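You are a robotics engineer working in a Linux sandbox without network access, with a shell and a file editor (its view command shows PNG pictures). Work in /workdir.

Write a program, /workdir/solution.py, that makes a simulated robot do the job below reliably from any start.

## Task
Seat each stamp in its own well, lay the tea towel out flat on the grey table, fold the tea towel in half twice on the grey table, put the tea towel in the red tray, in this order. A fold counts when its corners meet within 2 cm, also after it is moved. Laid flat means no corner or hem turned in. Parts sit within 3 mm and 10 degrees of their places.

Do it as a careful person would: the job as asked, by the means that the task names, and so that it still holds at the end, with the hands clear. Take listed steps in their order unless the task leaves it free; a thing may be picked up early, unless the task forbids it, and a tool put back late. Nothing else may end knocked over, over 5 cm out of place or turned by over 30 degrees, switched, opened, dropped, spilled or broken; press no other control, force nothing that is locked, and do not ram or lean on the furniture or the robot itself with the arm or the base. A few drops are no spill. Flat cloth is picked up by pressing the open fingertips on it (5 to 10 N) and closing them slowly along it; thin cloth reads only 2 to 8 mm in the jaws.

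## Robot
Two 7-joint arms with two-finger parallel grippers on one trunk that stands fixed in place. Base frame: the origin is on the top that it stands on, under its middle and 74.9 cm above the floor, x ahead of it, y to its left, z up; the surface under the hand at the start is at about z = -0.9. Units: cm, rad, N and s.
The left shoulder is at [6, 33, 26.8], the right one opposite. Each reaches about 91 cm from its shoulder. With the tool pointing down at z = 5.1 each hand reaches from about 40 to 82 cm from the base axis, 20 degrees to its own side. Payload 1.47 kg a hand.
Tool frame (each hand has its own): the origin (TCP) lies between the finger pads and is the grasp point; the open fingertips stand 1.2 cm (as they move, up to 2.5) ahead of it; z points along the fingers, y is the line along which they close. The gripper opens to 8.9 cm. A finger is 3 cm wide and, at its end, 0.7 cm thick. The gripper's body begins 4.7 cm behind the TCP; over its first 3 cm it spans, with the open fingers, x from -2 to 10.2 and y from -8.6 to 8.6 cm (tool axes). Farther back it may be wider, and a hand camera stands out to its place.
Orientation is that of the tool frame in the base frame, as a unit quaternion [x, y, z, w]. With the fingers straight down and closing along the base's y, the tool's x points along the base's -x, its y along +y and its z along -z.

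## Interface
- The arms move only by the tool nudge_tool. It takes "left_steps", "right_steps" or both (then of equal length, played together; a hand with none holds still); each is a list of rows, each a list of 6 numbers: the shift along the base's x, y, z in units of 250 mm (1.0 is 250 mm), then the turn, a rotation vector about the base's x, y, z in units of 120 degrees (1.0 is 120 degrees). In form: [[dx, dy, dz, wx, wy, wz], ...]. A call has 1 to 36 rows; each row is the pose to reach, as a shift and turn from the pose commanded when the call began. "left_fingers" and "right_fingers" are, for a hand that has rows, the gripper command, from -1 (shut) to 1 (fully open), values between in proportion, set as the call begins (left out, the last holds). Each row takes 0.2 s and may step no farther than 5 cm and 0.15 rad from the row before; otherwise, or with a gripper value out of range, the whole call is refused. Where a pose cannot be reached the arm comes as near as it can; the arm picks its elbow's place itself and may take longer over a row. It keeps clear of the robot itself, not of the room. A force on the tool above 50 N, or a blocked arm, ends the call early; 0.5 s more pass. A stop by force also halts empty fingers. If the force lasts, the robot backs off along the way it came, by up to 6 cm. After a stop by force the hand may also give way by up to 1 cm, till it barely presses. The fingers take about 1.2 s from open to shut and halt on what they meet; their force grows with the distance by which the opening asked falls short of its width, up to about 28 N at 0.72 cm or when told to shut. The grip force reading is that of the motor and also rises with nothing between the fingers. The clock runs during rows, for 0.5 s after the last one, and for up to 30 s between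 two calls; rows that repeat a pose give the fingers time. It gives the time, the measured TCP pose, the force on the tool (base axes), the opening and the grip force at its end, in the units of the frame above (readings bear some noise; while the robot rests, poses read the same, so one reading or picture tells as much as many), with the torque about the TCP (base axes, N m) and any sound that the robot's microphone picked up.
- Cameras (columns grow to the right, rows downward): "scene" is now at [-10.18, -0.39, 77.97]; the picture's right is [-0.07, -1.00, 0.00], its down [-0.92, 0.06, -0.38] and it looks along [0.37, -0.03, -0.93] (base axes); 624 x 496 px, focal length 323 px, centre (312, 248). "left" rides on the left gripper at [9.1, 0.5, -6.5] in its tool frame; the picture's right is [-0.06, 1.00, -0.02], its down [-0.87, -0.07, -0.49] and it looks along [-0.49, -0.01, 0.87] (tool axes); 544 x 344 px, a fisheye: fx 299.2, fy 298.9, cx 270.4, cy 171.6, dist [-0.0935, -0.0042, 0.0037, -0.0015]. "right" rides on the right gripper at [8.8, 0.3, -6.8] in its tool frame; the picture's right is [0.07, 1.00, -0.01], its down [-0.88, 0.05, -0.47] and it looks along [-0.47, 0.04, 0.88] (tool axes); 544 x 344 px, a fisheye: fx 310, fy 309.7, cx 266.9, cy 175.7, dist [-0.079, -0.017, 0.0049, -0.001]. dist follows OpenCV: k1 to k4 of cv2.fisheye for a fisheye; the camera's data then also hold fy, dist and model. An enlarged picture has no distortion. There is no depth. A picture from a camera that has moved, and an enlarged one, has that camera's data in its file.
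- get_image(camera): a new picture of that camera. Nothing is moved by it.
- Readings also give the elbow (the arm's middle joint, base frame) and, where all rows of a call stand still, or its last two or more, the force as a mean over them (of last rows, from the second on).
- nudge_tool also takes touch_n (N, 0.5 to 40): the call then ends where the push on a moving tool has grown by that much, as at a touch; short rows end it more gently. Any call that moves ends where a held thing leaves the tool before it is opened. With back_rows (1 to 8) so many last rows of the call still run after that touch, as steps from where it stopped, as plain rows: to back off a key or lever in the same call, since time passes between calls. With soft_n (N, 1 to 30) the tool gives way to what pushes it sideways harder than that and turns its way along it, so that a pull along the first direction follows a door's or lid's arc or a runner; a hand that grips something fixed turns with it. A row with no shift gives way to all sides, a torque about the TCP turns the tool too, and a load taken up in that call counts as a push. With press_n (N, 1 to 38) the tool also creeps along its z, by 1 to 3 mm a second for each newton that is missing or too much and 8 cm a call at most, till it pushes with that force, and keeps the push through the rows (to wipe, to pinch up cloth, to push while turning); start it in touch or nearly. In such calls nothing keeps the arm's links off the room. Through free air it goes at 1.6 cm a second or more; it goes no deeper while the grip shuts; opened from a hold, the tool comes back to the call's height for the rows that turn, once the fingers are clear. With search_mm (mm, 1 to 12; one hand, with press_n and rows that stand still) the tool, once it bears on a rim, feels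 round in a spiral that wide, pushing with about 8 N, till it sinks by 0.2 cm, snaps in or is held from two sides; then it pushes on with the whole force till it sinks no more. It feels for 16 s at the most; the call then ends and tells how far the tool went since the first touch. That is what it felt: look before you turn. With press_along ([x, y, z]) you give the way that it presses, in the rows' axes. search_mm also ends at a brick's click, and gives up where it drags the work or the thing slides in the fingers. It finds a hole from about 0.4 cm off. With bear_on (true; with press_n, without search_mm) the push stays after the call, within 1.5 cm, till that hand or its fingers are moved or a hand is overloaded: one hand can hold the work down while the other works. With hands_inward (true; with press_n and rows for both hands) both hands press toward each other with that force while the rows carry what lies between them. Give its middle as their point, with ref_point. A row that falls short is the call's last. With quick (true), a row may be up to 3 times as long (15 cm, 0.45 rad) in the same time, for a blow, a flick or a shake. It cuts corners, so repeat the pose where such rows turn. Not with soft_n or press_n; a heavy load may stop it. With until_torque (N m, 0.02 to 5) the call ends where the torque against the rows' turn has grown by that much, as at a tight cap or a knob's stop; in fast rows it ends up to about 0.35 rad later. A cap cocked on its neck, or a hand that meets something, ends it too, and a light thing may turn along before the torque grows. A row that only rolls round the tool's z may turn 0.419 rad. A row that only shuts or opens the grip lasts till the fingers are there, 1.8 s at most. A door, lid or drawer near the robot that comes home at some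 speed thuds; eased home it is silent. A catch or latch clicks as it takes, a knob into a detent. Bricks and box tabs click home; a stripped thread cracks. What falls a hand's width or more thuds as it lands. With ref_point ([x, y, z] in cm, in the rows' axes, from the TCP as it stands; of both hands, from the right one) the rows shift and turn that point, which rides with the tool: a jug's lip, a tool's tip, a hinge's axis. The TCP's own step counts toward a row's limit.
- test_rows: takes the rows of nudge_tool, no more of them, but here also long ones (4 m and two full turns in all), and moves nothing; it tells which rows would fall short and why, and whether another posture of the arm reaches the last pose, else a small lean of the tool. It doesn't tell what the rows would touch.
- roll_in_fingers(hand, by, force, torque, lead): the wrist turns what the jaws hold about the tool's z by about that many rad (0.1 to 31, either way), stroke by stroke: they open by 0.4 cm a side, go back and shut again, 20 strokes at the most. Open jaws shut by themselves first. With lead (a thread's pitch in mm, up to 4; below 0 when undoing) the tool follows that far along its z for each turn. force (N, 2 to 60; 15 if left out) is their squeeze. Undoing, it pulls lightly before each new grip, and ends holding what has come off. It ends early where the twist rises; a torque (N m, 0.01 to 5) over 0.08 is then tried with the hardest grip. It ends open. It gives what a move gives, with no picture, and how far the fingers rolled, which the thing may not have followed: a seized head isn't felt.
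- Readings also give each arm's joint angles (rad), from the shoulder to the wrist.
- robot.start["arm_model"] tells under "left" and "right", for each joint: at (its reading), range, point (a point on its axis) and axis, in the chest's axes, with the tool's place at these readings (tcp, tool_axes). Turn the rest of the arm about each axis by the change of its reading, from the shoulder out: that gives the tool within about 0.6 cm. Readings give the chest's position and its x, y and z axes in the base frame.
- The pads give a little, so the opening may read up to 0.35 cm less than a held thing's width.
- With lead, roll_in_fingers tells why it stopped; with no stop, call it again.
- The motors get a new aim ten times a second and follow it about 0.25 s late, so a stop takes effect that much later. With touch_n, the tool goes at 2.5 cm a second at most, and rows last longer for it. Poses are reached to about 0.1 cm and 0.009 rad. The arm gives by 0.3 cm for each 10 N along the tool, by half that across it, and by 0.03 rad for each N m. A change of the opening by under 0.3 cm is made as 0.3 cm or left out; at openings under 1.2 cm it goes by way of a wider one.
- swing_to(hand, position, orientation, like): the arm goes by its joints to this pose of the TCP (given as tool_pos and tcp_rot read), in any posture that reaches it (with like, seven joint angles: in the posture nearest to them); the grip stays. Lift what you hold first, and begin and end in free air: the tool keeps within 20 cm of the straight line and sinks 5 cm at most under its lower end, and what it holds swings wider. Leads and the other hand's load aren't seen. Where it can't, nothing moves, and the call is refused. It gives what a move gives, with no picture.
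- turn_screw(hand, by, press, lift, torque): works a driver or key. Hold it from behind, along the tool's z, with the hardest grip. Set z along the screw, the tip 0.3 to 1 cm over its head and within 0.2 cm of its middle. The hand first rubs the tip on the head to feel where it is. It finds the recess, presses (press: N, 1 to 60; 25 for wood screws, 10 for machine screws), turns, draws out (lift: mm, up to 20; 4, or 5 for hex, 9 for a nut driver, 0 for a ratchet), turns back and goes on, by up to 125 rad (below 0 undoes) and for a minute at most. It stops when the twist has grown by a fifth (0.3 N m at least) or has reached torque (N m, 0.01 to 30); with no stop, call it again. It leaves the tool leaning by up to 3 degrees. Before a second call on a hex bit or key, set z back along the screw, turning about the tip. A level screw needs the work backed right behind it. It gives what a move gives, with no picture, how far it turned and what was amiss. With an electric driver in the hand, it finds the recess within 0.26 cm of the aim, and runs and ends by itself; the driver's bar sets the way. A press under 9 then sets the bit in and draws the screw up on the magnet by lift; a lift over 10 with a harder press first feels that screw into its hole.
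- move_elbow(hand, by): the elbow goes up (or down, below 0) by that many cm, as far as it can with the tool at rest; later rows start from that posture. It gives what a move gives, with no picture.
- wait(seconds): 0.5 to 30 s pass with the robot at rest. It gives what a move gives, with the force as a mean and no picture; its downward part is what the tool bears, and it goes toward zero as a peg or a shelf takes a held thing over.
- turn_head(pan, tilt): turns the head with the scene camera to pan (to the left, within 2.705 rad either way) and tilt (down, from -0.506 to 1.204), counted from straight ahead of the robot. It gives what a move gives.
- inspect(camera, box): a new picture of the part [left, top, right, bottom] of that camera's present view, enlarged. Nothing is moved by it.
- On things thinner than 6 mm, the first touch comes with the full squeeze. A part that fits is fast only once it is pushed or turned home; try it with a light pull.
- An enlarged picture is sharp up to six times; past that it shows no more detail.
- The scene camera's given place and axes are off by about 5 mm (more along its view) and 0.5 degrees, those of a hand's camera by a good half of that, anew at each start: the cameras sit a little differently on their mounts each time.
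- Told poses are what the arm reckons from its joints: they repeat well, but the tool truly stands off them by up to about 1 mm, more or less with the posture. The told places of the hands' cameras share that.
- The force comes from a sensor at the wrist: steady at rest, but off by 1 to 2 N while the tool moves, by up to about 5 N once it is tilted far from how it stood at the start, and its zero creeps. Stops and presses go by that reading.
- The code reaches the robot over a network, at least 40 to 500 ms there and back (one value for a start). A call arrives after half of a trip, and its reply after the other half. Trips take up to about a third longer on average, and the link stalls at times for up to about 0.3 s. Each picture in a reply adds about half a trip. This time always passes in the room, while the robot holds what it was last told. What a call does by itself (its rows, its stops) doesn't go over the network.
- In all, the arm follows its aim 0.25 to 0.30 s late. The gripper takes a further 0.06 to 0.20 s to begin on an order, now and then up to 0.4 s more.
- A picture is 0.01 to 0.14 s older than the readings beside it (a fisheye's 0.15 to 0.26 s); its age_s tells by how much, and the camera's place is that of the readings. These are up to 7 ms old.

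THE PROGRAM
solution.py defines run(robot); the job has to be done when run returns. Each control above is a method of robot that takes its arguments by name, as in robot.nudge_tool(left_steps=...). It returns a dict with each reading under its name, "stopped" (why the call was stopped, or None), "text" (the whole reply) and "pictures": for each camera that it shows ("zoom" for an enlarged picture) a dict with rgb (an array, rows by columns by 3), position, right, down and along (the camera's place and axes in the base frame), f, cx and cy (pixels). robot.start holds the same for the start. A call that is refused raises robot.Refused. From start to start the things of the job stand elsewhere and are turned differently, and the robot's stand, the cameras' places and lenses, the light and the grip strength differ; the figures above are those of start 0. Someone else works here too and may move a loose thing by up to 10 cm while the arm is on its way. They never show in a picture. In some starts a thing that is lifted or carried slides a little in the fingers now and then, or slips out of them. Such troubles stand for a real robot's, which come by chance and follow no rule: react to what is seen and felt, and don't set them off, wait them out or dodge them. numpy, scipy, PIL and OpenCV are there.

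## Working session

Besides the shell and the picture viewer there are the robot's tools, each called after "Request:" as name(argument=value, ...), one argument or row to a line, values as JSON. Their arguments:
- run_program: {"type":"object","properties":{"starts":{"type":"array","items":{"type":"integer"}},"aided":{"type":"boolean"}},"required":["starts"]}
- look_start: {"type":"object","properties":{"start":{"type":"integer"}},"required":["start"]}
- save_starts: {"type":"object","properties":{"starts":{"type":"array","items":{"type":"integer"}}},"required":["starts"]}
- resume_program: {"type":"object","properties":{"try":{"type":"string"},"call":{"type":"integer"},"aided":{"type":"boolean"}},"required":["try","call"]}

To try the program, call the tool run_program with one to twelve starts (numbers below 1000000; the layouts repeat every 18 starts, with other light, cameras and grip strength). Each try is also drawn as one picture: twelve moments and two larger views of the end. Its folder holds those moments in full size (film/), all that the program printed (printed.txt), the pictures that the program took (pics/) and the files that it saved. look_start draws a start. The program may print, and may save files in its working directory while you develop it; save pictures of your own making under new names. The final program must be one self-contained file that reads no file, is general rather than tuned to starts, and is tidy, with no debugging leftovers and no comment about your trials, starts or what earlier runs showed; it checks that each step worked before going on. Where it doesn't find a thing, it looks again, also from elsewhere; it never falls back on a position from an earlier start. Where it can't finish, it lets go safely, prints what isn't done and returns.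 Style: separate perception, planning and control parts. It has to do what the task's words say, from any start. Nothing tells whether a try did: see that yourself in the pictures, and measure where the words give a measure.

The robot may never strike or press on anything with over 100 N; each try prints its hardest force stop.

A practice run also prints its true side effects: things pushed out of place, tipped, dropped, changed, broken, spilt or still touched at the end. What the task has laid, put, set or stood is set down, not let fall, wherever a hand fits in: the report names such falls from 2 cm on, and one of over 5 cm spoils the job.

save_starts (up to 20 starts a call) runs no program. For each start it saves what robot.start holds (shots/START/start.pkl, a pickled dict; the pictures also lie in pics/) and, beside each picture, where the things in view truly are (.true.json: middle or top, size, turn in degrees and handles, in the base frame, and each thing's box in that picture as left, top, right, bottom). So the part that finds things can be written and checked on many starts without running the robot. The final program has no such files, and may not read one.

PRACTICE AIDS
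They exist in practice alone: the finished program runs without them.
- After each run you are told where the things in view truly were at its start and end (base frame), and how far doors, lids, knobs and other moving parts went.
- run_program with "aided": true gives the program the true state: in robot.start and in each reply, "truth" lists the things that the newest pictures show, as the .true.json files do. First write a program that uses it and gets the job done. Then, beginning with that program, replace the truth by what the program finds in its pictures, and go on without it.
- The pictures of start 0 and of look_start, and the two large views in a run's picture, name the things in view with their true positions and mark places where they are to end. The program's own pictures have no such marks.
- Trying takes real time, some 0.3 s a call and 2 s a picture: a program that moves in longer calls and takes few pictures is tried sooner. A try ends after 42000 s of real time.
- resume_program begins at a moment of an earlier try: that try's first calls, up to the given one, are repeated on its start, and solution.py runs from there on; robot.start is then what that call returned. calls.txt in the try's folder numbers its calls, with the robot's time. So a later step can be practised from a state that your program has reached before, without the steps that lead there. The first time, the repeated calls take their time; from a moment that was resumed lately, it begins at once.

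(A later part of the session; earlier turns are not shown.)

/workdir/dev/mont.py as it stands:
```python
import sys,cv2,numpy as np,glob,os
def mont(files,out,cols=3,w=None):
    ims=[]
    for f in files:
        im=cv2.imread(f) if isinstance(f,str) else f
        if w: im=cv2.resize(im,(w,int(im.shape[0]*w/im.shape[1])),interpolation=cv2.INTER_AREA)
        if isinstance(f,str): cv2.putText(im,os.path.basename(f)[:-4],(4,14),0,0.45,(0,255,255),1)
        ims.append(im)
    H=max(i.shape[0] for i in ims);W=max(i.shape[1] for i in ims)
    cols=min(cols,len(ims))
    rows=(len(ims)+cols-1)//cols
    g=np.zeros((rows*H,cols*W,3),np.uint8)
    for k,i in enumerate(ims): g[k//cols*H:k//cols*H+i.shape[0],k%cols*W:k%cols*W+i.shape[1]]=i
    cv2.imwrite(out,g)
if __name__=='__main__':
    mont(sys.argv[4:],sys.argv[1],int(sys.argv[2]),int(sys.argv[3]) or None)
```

```bash
cd /workdir; for s in 3 13; do cat runs/019_start$s/log.txt | cut -c1-250; done
```

```text
[11 t=17] table z err -0.1699897958264926 {'scene': (np.float32(-0.0030536652), np.float32(0.027668476)), 'left': (np.float32(0.02892971), np.float32(0.03704071)), 'right': (np.float32(-0.002863884), np.float32(0.022717953))}
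[26 t=37] CAL [-0.41 -0.27 -0.36] [0.15 0.26 0.07] holder err [-0.15 -0.02 -0.07] scale 0.989 tilt [1.88 0.23] 2 yaw -0.2
[37 t=52] PICK triangle err [-0.66  0.18 -0.35] tilt 0 0 1.6 28.5 [-0.2 -0.3  0.7]
[39 t=57] SETBACK the stamp has shifted in the fingers ['run', '_seat', '_seen_hold']
[53 t=74] PICK star err [-0.22 -0.32 -0.46] tilt 0 0 1.55 27.8 [0.4 0.  0.6]
[55 t=78] HOLD star [ 0.05 -0.06  0.  ] [0.02 0.   0.4 ]
[56 t=80] DOWN star 0 0.43 [-0.04 -0.04  0.85] [ 0.2 -0.1 -0.1] 1.55
[60 t=84] DOWN star 1 0.38 [-0.02 -0.    0.9 ] [ 0.1 -0.1  0.3] 1.55
[61 t=89]   STOP stopped in row 2 (right hand): it sank and bears again, or is held from two sides; the commanded pose is now the measured one
[61 t=89] SEARCH 1.23 [-0.26 -0.1   0.04] stopped in row 2 (right hand): it sank and bears again, or is held from two sides; the commanded pose is now the measured one stopped in row 2 (right hand): it sank and bears again, or is held from two sides;
[75 t=105] PICK round err [-0.25 -0.07 -0.28] tilt 12 12 1.6 28.1 [0.  0.6 0.9]
[77 t=110] HOLD round [ 0.02 -0.06 -0.  ] [0.02 0.05 0.93]
[78 t=112] DOWN round 0 0.27 [0.05 0.02 1.  ] [ 0.5 -0.1  0.3] 1.6
[82 t=116] DOWN round 1 0.39 [-0.03  0.07  0.88] [0.8 0.2 0.1] 1.6
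[83 t=119]   STOP stopped in row 2 (right hand): it sank and bears again, or is held from two sides; the commanded pose is now the measured one
[83 t=119] SEARCH 1.13 [-0.28  0.05  0.13] stopped in row 2 (right hand): it sank and bears again, or is held from two sides; the commanded pose is now the measured one stopped in row 2 (right hand): it sank and bears again, or is held from two sides
[97 t=136] PICK hexagon err [-0.18 -0.1  -0.39] tilt 0 0 1.55 27.8 [0.6 0.  0.3]
[99 t=140] HOLD hexagon [0.04 0.01 0.  ] [-0.01  0.03 -0.42]
[100 t=143] DOWN hexagon 0 1.1 [-0.03  0.02  0.16] [-0.3 -0.1  1. ] 1.55
[114 t=160] PICK square err [-0.36 -0.16 -0.4 ] tilt 0 0 1.55 28.1 [ 0.4 -0.1  0.4]
[116 t=162] HOLD square [ 0.05 -0.04 -0.  ] [-0.04  0.05  1.48]
[117 t=165] DOWN square 0 0.66 [-0.04  0.    0.6 ] [ 0.  -0.1  1.2] 1.55
[131 t=184] PICK heart err [ 0.04 -0.32 -0.49] tilt 0 0 1.6 27.6 [0.3 0.1 1.4]
[133 t=189] HOLD heart [-0.04 -0.06 -0.  ] [-0.    0.03 -0.39]
[134 t=192] DOWN heart 0 0.65 [-0.08  0.01  0.63] [-0.4 -0.2 -0.1] 1.6
[147 t=207] SETBACK the fingers met something ['run', 'p', '_pick']
[159 t=221] SETBACK the fingers met something ['run', 'p', '_pick']
[160 t=223]   STOP stopped in row 1 (right hand): the held thing left the tool; the commanded pose is now the measured one
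[161 t=224]   STOP stopped in row 3 (right hand): the held thing left the tool; the commanded pose is now the measured one
[171 t=236] SETBACK the fingers met something ['run', 'p', '_pick']
[183 t=250] SETBACK the fingers met something ['run', 'p', '_pick']
[185 t=253] SETBACK not seated: triangle ['<module>', 'run', 'run']
[11 t=18] table z err -0.13997961068400167 {'scene': (np.float32(-0.021443844), np.float32(0.049252987)), 'left': (np.float32(-0.035945892), np.float32(0.031285763)), 'right': (np.float32(-0.0003733635), np.float32(0.069788456))}
[26 t=41] CAL [ 0.11 -0.01 -0.16] [-0.13  0.17 -0.04] holder err [-0.06  0.02  0.02] scale 1.018 tilt [0.07 0.14] 0 yaw 0.6
[37 t=59] PICK triangle err [ 0.5  -0.07  0.01] tilt 0 0 1.65 27.7 [ 0.2 -0.2  0.3]
[39 t=65] HOLD triangle [ 0.03 -0.12 -0.  ] [0.02 0.   0.29]
[40 t=68] DOWN triangle 0 0.27 [ 0.05 -0.01  1.06] [-0.1  0.  -0.3] 1.65
[44 t=72] DOWN triangle 1 0.25 [-0.02 -0.    1.08] [-0.2 -0.1 -0.1] 1.65
[45 t=75]   STOP stopped in row 2 (right hand): it sank and bears again, or is held from two sides; the commanded pose is now the measured one
[45 t=75] SEARCH 0.84 [-0.17 -0.04  0.49] stopped in row 2 (right hand): it sank and bears again, or is held from two sides; the commanded pose is now the measured one stopped in row 2 (right hand): it sank and bears again, or is held from two sides;
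[56 t=88] SETBACK the stamp has moved ['run', 'p', '_pick']
[69 t=107] PICK star err [ 0.16 -0.01  0.11] tilt 0 0 1.65 28.0 [0.1 0.2 0.1]
[71 t=111] HOLD star [ 0.03  0.05 -0.  ] [-0.01  0.06 -1.18]
[72 t=114] DOWN star 0 0.21 [0.05 0.01 1.12] [0.  0.1 0.1] 1.65
[76 t=118] DOWN star 1 0.2 [0.02 0.04 1.13] [0.4 0.3 0.3] 1.65
[77 t=121]   STOP stopped in row 2 (right hand): it sank and bears again, or is held from two sides; the commanded pose is now the measured one
[77 t=121] SEARCH 0.81 [-0.1   0.    0.52] stopped in row 2 (right hand): it sank and bears again, or is held from two sides; the commanded pose is now the measured one stopped in row 2 (right hand): it sank and bears again, or is held from two sides
[91 t=139] PICK hexagon err [-0.11 -0.02  0.09] tilt 0 0 1.65 28.2 [ 0.4  0.2 -0.3]
[93 t=143] HOLD hexagon [ 0.12  0.   -0.  ] [-0.    0.04  0.16]
[94 t=146] DOWN hexagon 0 0.82 [-0.03  0.03  0.49] [ 0.1 -0.2  0.4] 1.65
[108 t=165] PICK heart err [0.01 0.14 0.16] tilt 0 0 1.65 28.2 [-0.1  0.4  0. ]
[110 t=168] HOLD heart [ 0.07 -0.02  0.  ] [-0.    0.04  0.61]
[111 t=171] DOWN heart 0 0.74 [ 0.04 -0.02  0.58] [ 0.1  0.3 -0.2] 1.65
[125 t=190] PICK square err [-0.08  0.04  0.11] tilt 0 0 1.65 28.3 [ 0.1  0.1 -0.6]
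[127 t=194] HOLD square [ 0.06  0.08 -0.  ] [-0.01  0.    0.59]
[128 t=198] DOWN square 0 0.8 [0.02 0.01 0.51] [0.1 0.9 0.2] 1.65
[142 t=218] PICK round err [-0.13  0.   -0.  ] tilt 0 0 1.65 28.2 [-0.2  0.2  0.1]
[144 t=223] HOLD round [ 0.12  0.01 -0.01] [-0.9   0.14 -8.53]
[145 t=226] DOWN round 0 0.39 [-0.01  0.02  0.93] [0.1 0.  0.1] 1.65
[149 t=230] DOWN round 1 0.03 [ 0.01 -0.01  1.28] [-0.2  0.6 -0.2] 1.65
[150 t=236]   STOP stopped in row 2 (right hand): it sank and bears again, or is held from two sides; the commanded pose is now the measured one
[150 t=236] SEARCH 0.69 [-0.43  0.02  0.62] stopped in row 2 (right hand): it sank and bears again, or is held from two sides; the commanded pose is now the measured one stopped in row 2 (right hand): it sank and bears again, or is held from two side
[157 t=245] DONE
```

```bash
cd /workdir && for s in 5 14; do cat runs/019_start$s/log.txt | grep -v "STOP.*sank" | sed 's/stopped in row . (right hand)://; s/; the commanded.*//' | cut -c1-130; done; python3 dev/vw.py 19 3,14 "triangle.*(_pick|_seen_hold)" 9 200
```

```text
[11 t=16] table z err -0.14997958957027036 {'scene': (np.float32(0.041499615), np.float32(-0.015041828)), 'left': (np.float32(0.03
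[26 t=35] CAL [-0.09  0.08  0.02] [-0.15  0.42  0.27] holder err [-0.16 -0.09 -0.03] scale 1.022 tilt [0.03 0.02] 0 yaw 0.6
[37 t=50] PICK triangle err [-0.42 -0.5  -0.14] tilt 0 0 1.65 28.0 [ 0.1 -0.1 -0.2]
[39 t=54] HOLD triangle [-0.59  0.31 -0.  ] [-0.11 -0.01  4.12]
[40 t=55] DOWN triangle 0 -0.87 [-0.05 -0.03  2.23] [0.1 0.  0.2] 1.65
[43 t=57]   SHORT right [ 27.87 -44.22   6.39] -0.0767443597663391 at [ 28.39 -44.34   6.8 ] -0.08 _seat run
[44 t=58] DOWN triangle 1 -0.72 [ 0.63 -0.12  2.09] [-0.1  0.  -0.4] 1.65
[45 t=76] SEARCH -0.15 [ 0.29 -0.62  1.52] None head pan, tilt: [-0.15, 1.145]
[49 t=79] DOWN triangle 2 -0.14 [ 0.01 -0.01  1.5 ] [-0.2  0.   0. ] 1.68
[50 t=96] SEARCH 0.29 [0.19 0.01 1.08] None head pan, tilt: [-0.15, 1.145]
[53 t=98] SETBACK the stamp does not go in ['run', 'run', '_seat']
[67 t=115] PICK round err [-0.15 -0.15  0.03] tilt 7 0 1.68 28.1 [-0.1  0.   0.2]
[69 t=120] HOLD round [-0.01 -0.09 -0.  ] [0.08 0.19 2.58]
[70 t=122] DOWN round 0 0.19 [ 0.08 -0.06  1.13] [-0.3  0.1 -0.3] 1.68
[74 t=125] DOWN round 1 0.27 [ 0.04 -0.04  1.05] [ 0.2 -0.2 -0.5] 1.68
[75 t=129] SEARCH 1.05 [-0.25  0.11  0.27]  it sank and bears again, or is held from two sides
[91 t=147] PICK star err [ 0.07 -0.12 -0.1 ] tilt 0 0 1.65 28.1 [ 0.1 -0.4 -0.2]
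[93 t=152] HOLD star [ 0.14 -0.09 -0.  ] [-0.04  0.02  1.36]
[94 t=154] DOWN star 0 0.42 [ 0.12 -0.    0.95] [-0.1 -0.1 -0.3] 1.65
[98 t=158] DOWN star 1 0.39 [0.04 0.02 0.98] [-0.2 -0.2  0.2] 1.65
[99 t=161] SEARCH 0.98 [-0.06  0.02  0.39]  it sank and bears again, or is held from two sides
[113 t=179] PICK hexagon err [-0.04 -0.05  0.09] tilt 0 0 1.68 27.9 [ 0.   0.1 -0.1]
[115 t=183] HOLD hexagon [ 0.09 -0.1  -0.  ] [0.01 0.05 0.78]
[116 t=186] DOWN hexagon 0 0.84 [0.02 0.05 0.49] [-0.4  0.   0.5] 1.68
[130 t=202] PICK square err [-0.   -0.19  0.2 ] tilt 0 0 1.68 27.8 [ 0.  -0.3 -0.1]
[132 t=206] HOLD square [ 0.12 -0.01 -0.  ] [-0.04  0.02  2.07]
[133 t=208] DOWN square 0 0.11 [0.03 0.05 1.23] [ 0.1 -0.1  0. ] 1.68
[137 t=212] DOWN square 1 0.37 [ 0.   -0.04  0.97] [ 2.4 -0.5 -1.2] 1.68
[138 t=224] SEARCH 0.84 [-0.71  0.38  0.5 ] None head pan, tilt: [-0.15, 1.145]
[151 t=243] PICK heart err [-0.02  0.06 -0.07] tilt 0 0 1.65 28.3 [ 0.3 -0.2  0.2]
[154 t=251] HOLD heart [ 0.7  -0.12  0.  ] [ -0.03   0.   -25.03]
[155 t=253] DOWN heart 0 0.32 [ 0.01 -0.03  1.  ] [-0.2 -0.1  0. ] 1.65
[159 t=257] DOWN heart 1 0.34 [ 0.01 -0.    0.98] [-0.1 -0.3  0.3] 1.65
[160 t=275] SEARCH 0.56 [0.17 0.41 0.76] None head pan, tilt: [-0.15, 1.145]
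[171 t=291]   STOP  the arm was blocked (upper arm on something outside)
[172 t=293]   STOP stopped (right hand): the arm was blocked (forearm on something outside)
[173 t=294] SETBACK the fingers met something ['run', 'p', '_pick']
[175 t=297]   STOP stopped (right hand): the arm was blocked (forearm on something outside)
[176 t=298]   SHORT right [ 28.78 -43.75  15.21] None at [ 30.27 -43.56  15.6 ] 0.05 go _let_go
[186 t=314]   STOP  the arm was blocked (forearm on something outside)
[187 t=316]   STOP stopped (right hand): the arm was blocked
[188 t=317] SETBACK the fingers met something ['run', 'p', '_pick']
[190 t=320]   STOP stopped (right hand): the arm was blocked
[201 t=336]   STOP  the arm was blocked (upper arm on something outside)
[202 t=338]   STOP stopped (right hand): the arm was blocked (upper arm on something outside)
[203 t=341] SETBACK the fingers met something ['run', 'p', '_pick']
[205 t=345]   STOP stopped (right hand): the arm was blocked
[206 t=346]   SHORT right [ 29.63 -43.63  11.28] None at [ 30.73 -44.06  14.2 ] 0.04 go _let_go
[218 t=363]   STOP  the arm was blocked (upper arm on something outside)
[219 t=366]   STOP stopped (right hand): the arm was blocked (forearm on something outside)
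[220 t=367] SETBACK the fingers met something ['run', 'p', '_pick']
[222 t=371]   STOP stopped (right hand): the arm was blocked (forearm on something outside)
[223 t=372]   SHORT right [ 29.5  -44.59  15.09] None at [ 30.93 -44.43  15.54] 0.02 go _let_go
[223 t=372] SETBACK not seated: triangle ['<module>', 'run', 'run']
[11 t=17] table z err -0.06705154544308822 {'scene': (np.float32(0.09304905), np.float32(0.0110526085)), 'left': (np.float32(0.133
[26 t=40] CAL [-0.08  0.02 -0.01] [ 0.06 -0.33 -0.06] holder err [ 0.04 -2.52 -0.06] scale 1.016 tilt [-0.09  0.01] 0 yaw 10.2
[37 t=55] PICK star err [ 0.13 -0.17 -0.07] tilt 0 0 1.48 25.4 [-0.1  0.1  0.2]
[39 t=59] HOLD star [ 0.1   0.08 -0.  ] [-0.01  0.04 -1.01]
[40 t=62] DOWN star 0 0.77 [-0.02  0.03  0.42] [-0.1  0.1  0.3] 1.48
[54 t=83] PICK triangle err [-0.42  0.13  0.05] tilt 19 20 1.45 24.8 [ 0.2  0.1 -0.3]
[56 t=88] SETBACK the stamp has shifted in the fingers ['run', '_seat', '_seen_hold']
[70 t=108] PICK round err [-0.08 -0.02 -0.05] tilt 1 0 1.45 25.1 [ 0.  -0.1  0. ]
[72 t=112] HOLD round [ 0.11  0.03 -0.  ] [-0.01  0.05  1.53]
[73 t=114] DOWN round 0 0.33 [0.02 0.01 0.84] [-0.4  0.1  0. ] 1.45
[77 t=118] DOWN round 1 0.09 [ 0.04 -0.03  1.09] [-0.3 -0.1 -0.3] 1.45
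[78 t=124] SEARCH 0.87 [-0.18  0.03  0.3 ]  it sank and bears again, or is held from two sides
[92 t=141] PICK square err [-0.21 -0.09 -0.17] tilt 0 0 1.45 25.1 [-0.1 -0.2  0.1]
[94 t=144] HOLD square [ 0.11 -0.   -0.  ] [ 0.    0.01 -1.17]
[95 t=147] DOWN square 0 0.37 [ 0.06 -0.08  0.81] [-0.5 -0.3 -0.3] 1.45
[99 t=151] DOWN square 1 0.19 [-0.03 -0.01  0.99] [-0.2  0.3 -0.1] 1.45
[100 t=157] SEARCH 1.18 [-0.29  0.17 -0.  ]  it sank and bears again, or is held from two sides
[114 t=175] PICK hexagon err [-0.17  0.01 -0.15] tilt 15 14 1.45 25.2 [-0.1  0.   0.1]
[116 t=178] HOLD hexagon [ 0.04 -0.01 -0.  ] [ 0.01  0.08 -0.14]
[117 t=181] DOWN hexagon 0 0.4 [-0.01 -0.05  0.77] [-0.3  0.  -0.5] 1.45
[121 t=185] DOWN hexagon 1 0.17 [ 0.03 -0.    1.  ] [-0.5  0.1  0. ] 1.45
[122 t=188] SEARCH 0.9 [-0.07  0.02  0.27]  it sank and bears again, or is held from two sides
[136 t=209] PICK heart err [ 0.03  0.06 -0.27] tilt 0 0 1.45 25.2 [-0.3 -0.1 -0.1]
[139 t=216] HOLD heart [ 0.91 -0.17 -0.  ] [  0.01   0.02 -24.44]
[140 t=219] DOWN heart 0 0.69 [ 0.02 -0.02  0.49] [-0.2  0.4 -0.1] 1.45
[154 t=236] PICK triangle err [-0.51 -0.39 -0.49] tilt 0 0 1.45 25.1 [0.7 1.  2.3]
[156 t=238] SETBACK the stamp has shifted in the fingers ['run', '_seat', '_seen_hold']
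[170 t=256] PICK triangle err [-0.51 -0.51 -0.23] tilt 0 0 1.45 25.1 [-1.1 -0.5 -0.1]
[172 t=258] SETBACK the stamp has shifted in the fingers ['run', '_seat', '_seen_hold']
[186 t=276] PICK triangle err [-0.38 -0.4  -0.21] tilt 0 0 1.45 24.3 [-0.3 -0.1 -0.1]
[188 t=278] SETBACK the stamp has shifted in the fingers ['run', '_seat', '_seen_hold']
[202 t=296] PICK triangle err [-0.44 -0.52 -0.27] tilt 0 0 1.45 24.8 [-0.3  0.   0. ]
[204 t=298] SETBACK the stamp has shifted in the fingers ['run', '_seat', '_seen_hold']
[207 t=303] SETBACK not seated: triangle ['<module>', 'run', 'run']
26
```

View /workdir/out/m.png

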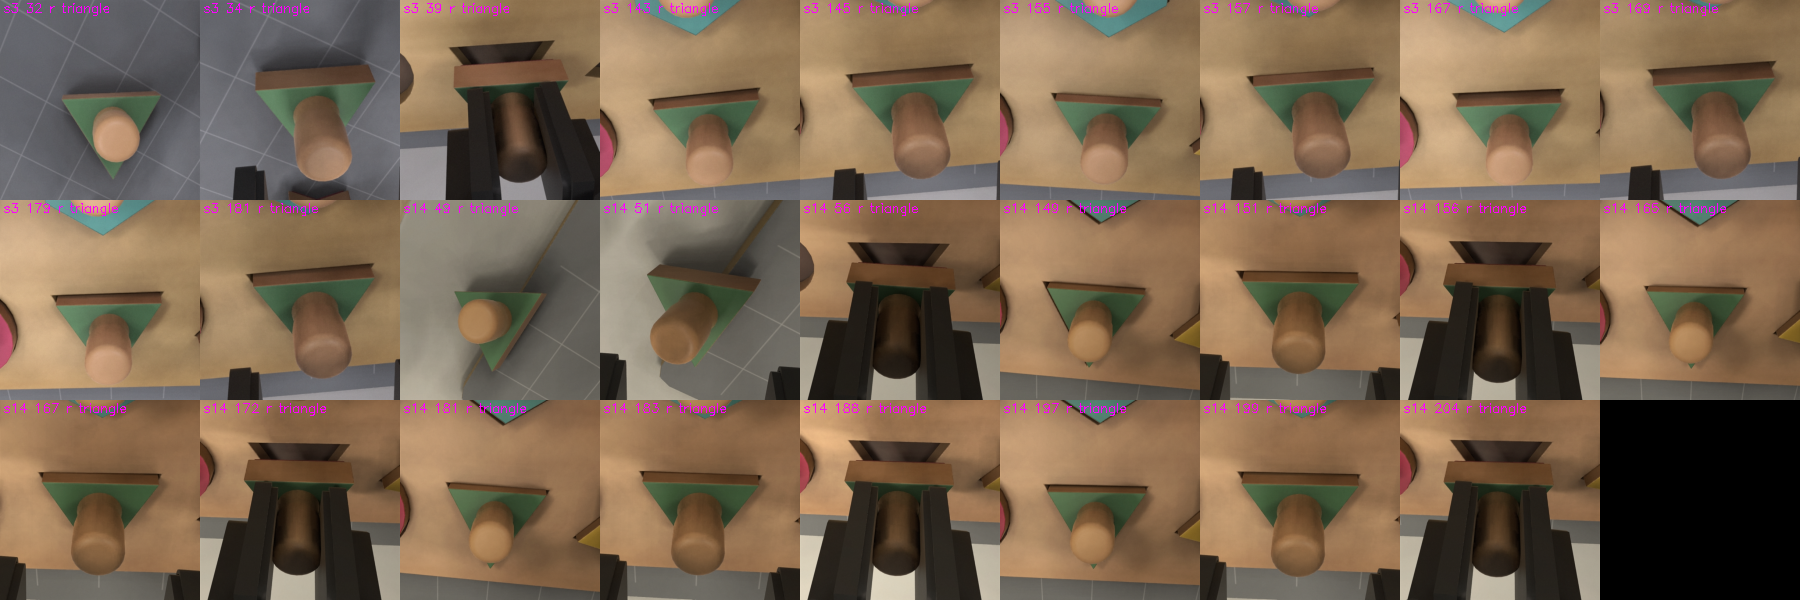

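View /workdir/runs/019_start5/film.png

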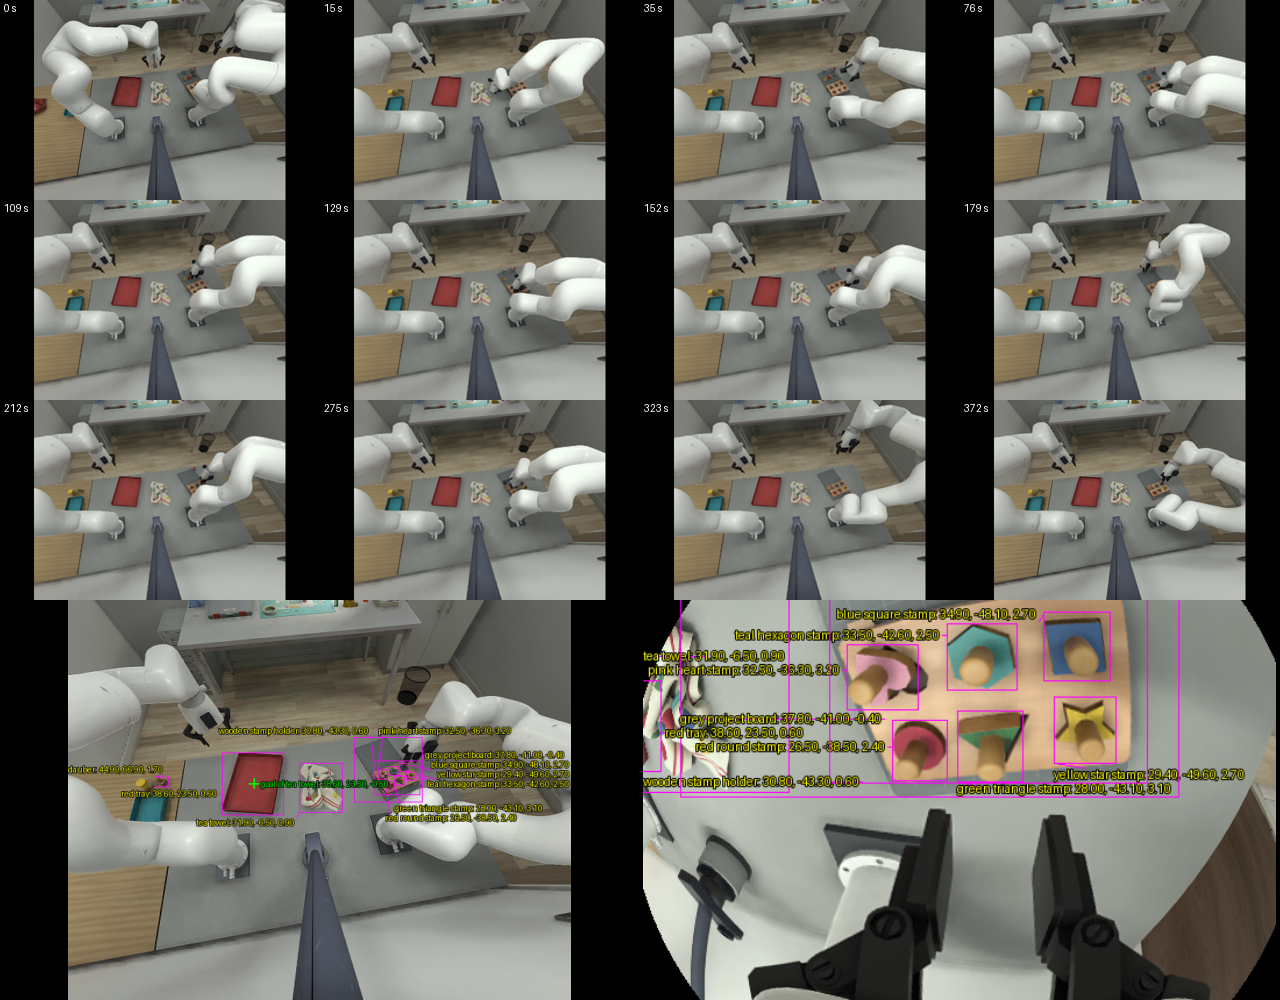

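```bash
cd /workdir && wc -l src/*.py dev/*.py && cat src/a_base.py
```

```text
   283 src/a_base.py
   296 src/b_see.py
   197 src/c_stamps.py
    57 src/f_plan.py
   230 src/h_job.py
   108 dev/cloth.py
   114 dev/core.py
    54 dev/dbg.py
     8 dev/dm.py
    29 dev/e1.py
    43 dev/e10.py
    18 dev/e11.py
    13 dev/e12.py
    26 dev/e2.py
    33 dev/e3.py
    21 dev/e4.py
    36 dev/e5.py
   155 dev/e6.py
   164 dev/e7.py
    14 dev/e8.py
   176 dev/e8lib.py
    13 dev/e9.py
    48 dev/ex.py
    27 dev/fit.py
    38 dev/ik.py
    11 dev/lib.py
    16 dev/mont.py
    15 dev/rp.py
    13 dev/t1.py
    16 dev/t2.py
    19 dev/t3.py
    10 dev/t4.py
    12 dev/tab.py
    29 dev/vw.py
  2342 total
"""Seat the stamps, then lay out, fold twice and put away the tea towel.

Units are cm, rad and N in the robot's base frame. The file has four parts: geometry and
control, perception, planning, and the steps of the job.
"""
from collections import namedtuple
from copy import copy
from itertools import combinations

import cv2
import numpy as np
from scipy import ndimage as ndi
from scipy.optimize import least_squares, linear_sum_assignment
from scipy.spatial.transform import Rotation

HANDS = ("left", "right")
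SIDE = {"left": 1, "right": -1}
OTHER = {"left": "right", "right": "left"}
SHOULDER = {"left": np.array([6.0, 33.0]), "right": np.array([6.0, -33.0])}
FULL_OPENING = 8.9
TIP = 2.55            # the nearly shut fingertips stand this far ahead of the TCP
ELBOW_RADIUS = 5.5
UP = np.array([0.0, 0.0, 1.0])


class Setback(Exception):
    """A step did not work out; the caller looks again and retries or gives up."""


# ======================================================================================
# Geometry
# ======================================================================================

def wrap(angle, period=2 * np.pi):
    return (angle + period / 2) % period - period / 2


def norm(v):
    return np.linalg.norm(v, axis=-1)


def unit(v):
    v = np.asarray(v, float)
    return v / np.maximum(norm(v), 1e-9)[..., None]


def cross(a, b):
    return a[..., 0] * b[..., 1] - a[..., 1] * b[..., 0]


def heading(v):
    return np.arctan2(v[1], v[0])


def direction(angle):
    return np.stack([np.cos(angle), np.sin(angle)], -1)


def turned(v, angle):
    c, s = np.cos(angle), np.sin(angle)
    return np.asarray(v, float) @ np.array([[c, s], [-s, c]])


def at(p, z):
    """The point or points p at the height z."""
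    p = np.asarray(p, float)[..., :2]
    return np.concatenate([p, np.full(p.shape[:-1] + (1,), z)], -1)


def leaning(lean):
    """The rotation that swings a downward axis toward the level vector lean, by its length."""
    return Rotation.from_rotvec([lean[1], -lean[0], 0.0]).as_matrix()


def tool_axes(yaw, lean=(0.0, 0.0)):
    """Fingers down, the camera's side toward yaw, and then leant."""
    c, s = np.cos(yaw), np.sin(yaw)
    return leaning(lean) @ np.array([[c, s, 0.0], [s, -c, 0.0], [0.0, 0.0, -1.0]])


def yaw_and_lean(axes):
    z = axes[:, 2]
    lean = unit(z[:2]) * np.arctan2(norm(z[:2]), -z[2])
    return heading(leaning(-lean) @ axes[:, 0]), lean


def azimuth(hand, p):
    return heading(np.asarray(p[:2]) - SHOULDER[hand])


def reach_lean(hand, p):
    """The lean that keeps the arm off its own base when near, and off its full length when far."""
    out = p[..., :2] - SHOULDER[hand]
    nearest = np.interp(p[..., 2], (5, 17), (24, 30))
    farthest = 7.6 + np.sqrt(62.5 ** 2 - np.minimum(p[..., 2] - 2, 58) ** 2)
    return unit(out) * (norm(out) - np.clip(norm(out), nearest, farthest))[..., None] / 24


class Line(namedtuple("Line", "point normal")):
    """A line on the table, with the side that counts as positive."""

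    def distance(self, points):
        return (np.asarray(points)[..., :2] - self.point) @ self.normal

    def x_at(self, y):
        return self.point[0] - (y - self.point[1]) * self.normal[1] / self.normal[0]


# ======================================================================================
# Control
# ======================================================================================

Pose = namedtuple("Pose", "position yaw lean", defaults=(None, (0.0, 0.0)))


def exact_pose(hand, position, axes):
    """The pose that gives the tool just these axes, whatever lean its reach would add."""
    yaw, lean = yaw_and_lean(axes)
    return Pose(position, yaw, lean - reach_lean(hand, position))


class Linkage:
    """One arm's joints, to foresee where its elbow goes."""

    def __init__(self, model, chest):
        self.model = {key: np.array(model[key], float) for key in ("at", "point", "axis", "tcp", "tool_axes")}
        self.chest = np.array(chest, float)

    def _pose(self, joints):
        """The tool's position and axes, the Jacobian (m and rad) and the elbow."""
        model, turn, origin, points, axes = self.model, np.eye(3), self.chest, [], []
        turns = Rotation.from_rotvec(model["axis"] * (joints - model["at"])[:, None]).as_matrix()
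        for point, axis, own in zip(model["point"], model["axis"], turns):
            points.append(origin + turn @ point)
            axes.append(turn @ axis)
            origin, turn = origin + turn @ (point - own @ point), turn @ own
        tcp = origin + turn @ model["tcp"]
        jacobian = np.c_[np.cross(axes, tcp - np.array(points)) / 100, axes].T
        return tcp, turn @ model["tool_axes"].T, jacobian, points[3]

    def follow(self, joints, rows):
        """The joints at the end and the elbow at each row, as the joints make the least moves."""
        elbows = []
        for position, axes in rows:
            for share in (0.5, 1.0, 1.0):
                tcp, now, jacobian, elbow = self._pose(joints)
                error = np.r_[(position - tcp) / 100, Rotation.from_matrix(axes @ now.T).as_rotvec()]
                joints = joints + share * jacobian.T @ np.linalg.solve(jacobian @ jacobian.T + 1e-4 * np.eye(6), error)
            elbows.append(elbow)
        return joints, np.array(elbows)

    def swivelled(self, joints, row, twist):
        """The posture for the same pose of the tool in which the third joint reads twist."""
        for _ in range(30):
            idle = np.linalg.svd(self._pose(joints)[2])[2][-1]
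            if abs(joints[2] - twist) < 0.05 or abs(idle[2]) < 0.1:
                break
            joints = self.follow(joints + idle * np.clip((twist - joints[2]) / idle[2], -0.15, 0.15), [row])[0]
        return joints


class Arms:
    """Moves the hands through lists of poses and keeps the newest readings."""

    def __init__(self, robot):
        self.robot = robot
        self.readings = robot.start
        self.linkages = {hand: Linkage(robot.start["arm_model"][hand], robot.start["chest position"])
                         for hand in HANDS}
        self.wall = None      # the line behind the robot that the elbows keep clear of

    def call(self, name, **arguments):
        reply = getattr(self.robot, name)(**arguments)
        if "left_tool_pos" in reply:
            self.readings = reply
        return reply

    def position(self, hand):
        return np.array(self.readings[hand + "_tool_pos"], float)

    def axes(self, hand):
        return Rotation.from_quat(self.readings[hand + "_tcp_rot"]).as_matrix()

    def yaw(self, hand):
        return yaw_and_lean(self.axes(hand))[0]

    def joints(self, hand):
        return np.array(self.readings[hand + "_joint angles"], float)

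    def opening(self, hand):
        return self.readings[hand + "_grip_width"]

    def squeeze(self, hand):
        return self.readings[hand + "_grasp_force"]

    def force(self, hand):
        return np.array(self.readings[hand + "_wrist_force"], float)

    def span(self):
        return norm(self.position("left") - self.position("right"))

    def _state(self, hand):
        """Position, lean and yaw in one vector; the yaw counts the turns of the wrist."""
        p = self.position(hand)
        yaw, lean = yaw_and_lean(self.axes(hand))
        wound = azimuth(hand, p) + SIDE[hand] * self.joints(hand)[6]
        return np.r_[p, lean - reach_lean(hand, p), wound + wrap(yaw - wound)]

    def _rows(self, routes, step):
        """Cut routes into short rows; the hands pass their poses at the same time."""
        rows = {hand: [self._state(hand)] for hand in routes}
        for poses in zip(*routes.values()):
            legs, effort, shares = {}, np.full(40, 1e-6), np.linspace(0, 1, 41)
            for hand, pose in zip(routes, poses):
                last, ahead = rows[hand][-1], azimuth(hand, pose.position)
                yaw = last[5] if pose.yaw is None else ahead + wrap(pose.yaw - ahead)
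                legs[hand] = np.r_[pose.position, pose.lean, yaw] - last
                fine = last + np.outer(shares, legs[hand])
                fine[:, 3:5] += reach_lean(hand, fine)
                steps = np.diff(fine, axis=0)
                effort = np.max([effort, norm(steps[:, :3]) / step, norm(steps[:, 3:]) / 0.13], 0)
            effort = np.r_[0, np.cumsum(effort)]
            shares = np.interp(np.linspace(0, effort[-1], 2 + int(effort[-1]))[1:], effort, shares)
            for hand, leg in legs.items():
                rows[hand] += list(rows[hand][-1] + np.outer(shares, leg))
        return {hand: [(r[:3], tool_axes(r[5], r[3:5] + reach_lean(hand, r))) for r in rows[hand]] for hand in rows}

    def _mind_elbow(self, hand, rows):
        """Change the arm's posture first if these rows would bring its elbow to the wall."""
        linkage = self.linkages[hand]

        def room(joints):
            return self.wall.distance(linkage.follow(joints, rows)[1][1:]).min()

        present = room(self.joints(hand))
        if present > ELBOW_RADIUS + 3:
            return
        postures = [linkage.swivelled(self.joints(hand), rows[0], twist) for twist in (-0.5, 0.0, 0.5)]
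        rooms = [room(posture) for posture in postures]
        if max(rooms + [present]) < ELBOW_RADIUS + 0.5:
            raise Setback(f"the {hand} elbow has no room")
        if max(rooms) > present + 0.5:
            self.call("swing_to", hand=hand, position=self.position(hand).tolist(),
                      orientation=list(self.readings[hand + "_tcp_rot"]), like=postures[np.argmax(rooms)].tolist())

    def move(self, routes, step=4.5, opening=None, **options):
        """Take each hand through its pose or poses. Returns why it was stopped, or None."""
        routes = {hand: [r] if isinstance(r, Pose) else r for hand, r in routes.items()}
        rows = self._rows(routes, step)
        for hand in rows if self.wall else ():
            self._mind_elbow(hand, rows[hand])
        while any(len(r) > 1 for r in rows.values()):
            steps = {hand: np.array([np.r_[(p - r[0][0]) / 25,
                                           Rotation.from_matrix(m @ r[0][1].T).as_rotvec() / np.radians(120)]
                                     for p, m in r[1:37]]) for hand, r in rows.items()}
            count = min(np.argmax(np.r_[norm(s[:, 3:]) > 0.98, True]) for s in steps.values())
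            stopped = self._nudge({hand: s[:count] for hand, s in steps.items()}, opening, options)
            if stopped:
                return stopped
            rows = {hand: r[count:] for hand, r in rows.items()}
        return None

    def go(self, hand, position, yaw=None, lean=(0.0, 0.0), **options):
        return self.move({hand: Pose(position, yaw, lean)}, **options)

    def shift(self, hands, offset, step=4.5, opening=None, **options):
        """Shift the hands by an offset without turning them."""
        count = min(36, 1 + int(norm(offset) / step))
        steps = np.outer(np.arange(1, count + 1) / count, np.r_[offset, 0, 0, 0]) / 25
        return self._nudge({hand: steps for hand in hands}, opening, options)

    def stay(self, hands, opening=None, rows=1, **options):
        """Keep the hands where they are, while the fingers move or the tools press."""
        return self._nudge({hand: np.zeros((rows, 6)) for hand in hands}, opening, options)

    def _nudge(self, steps, opening, options):
        arguments = {hand + "_steps": s.tolist() for hand, s in steps.items()}
        if opening is not None:
            command = float(np.clip(2 * opening / FULL_OPENING - 1, -1, 1))
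            arguments.update({hand + "_fingers": command for hand in steps})
        return self.call("nudge_tool", **arguments, **options)["stopped"]
```

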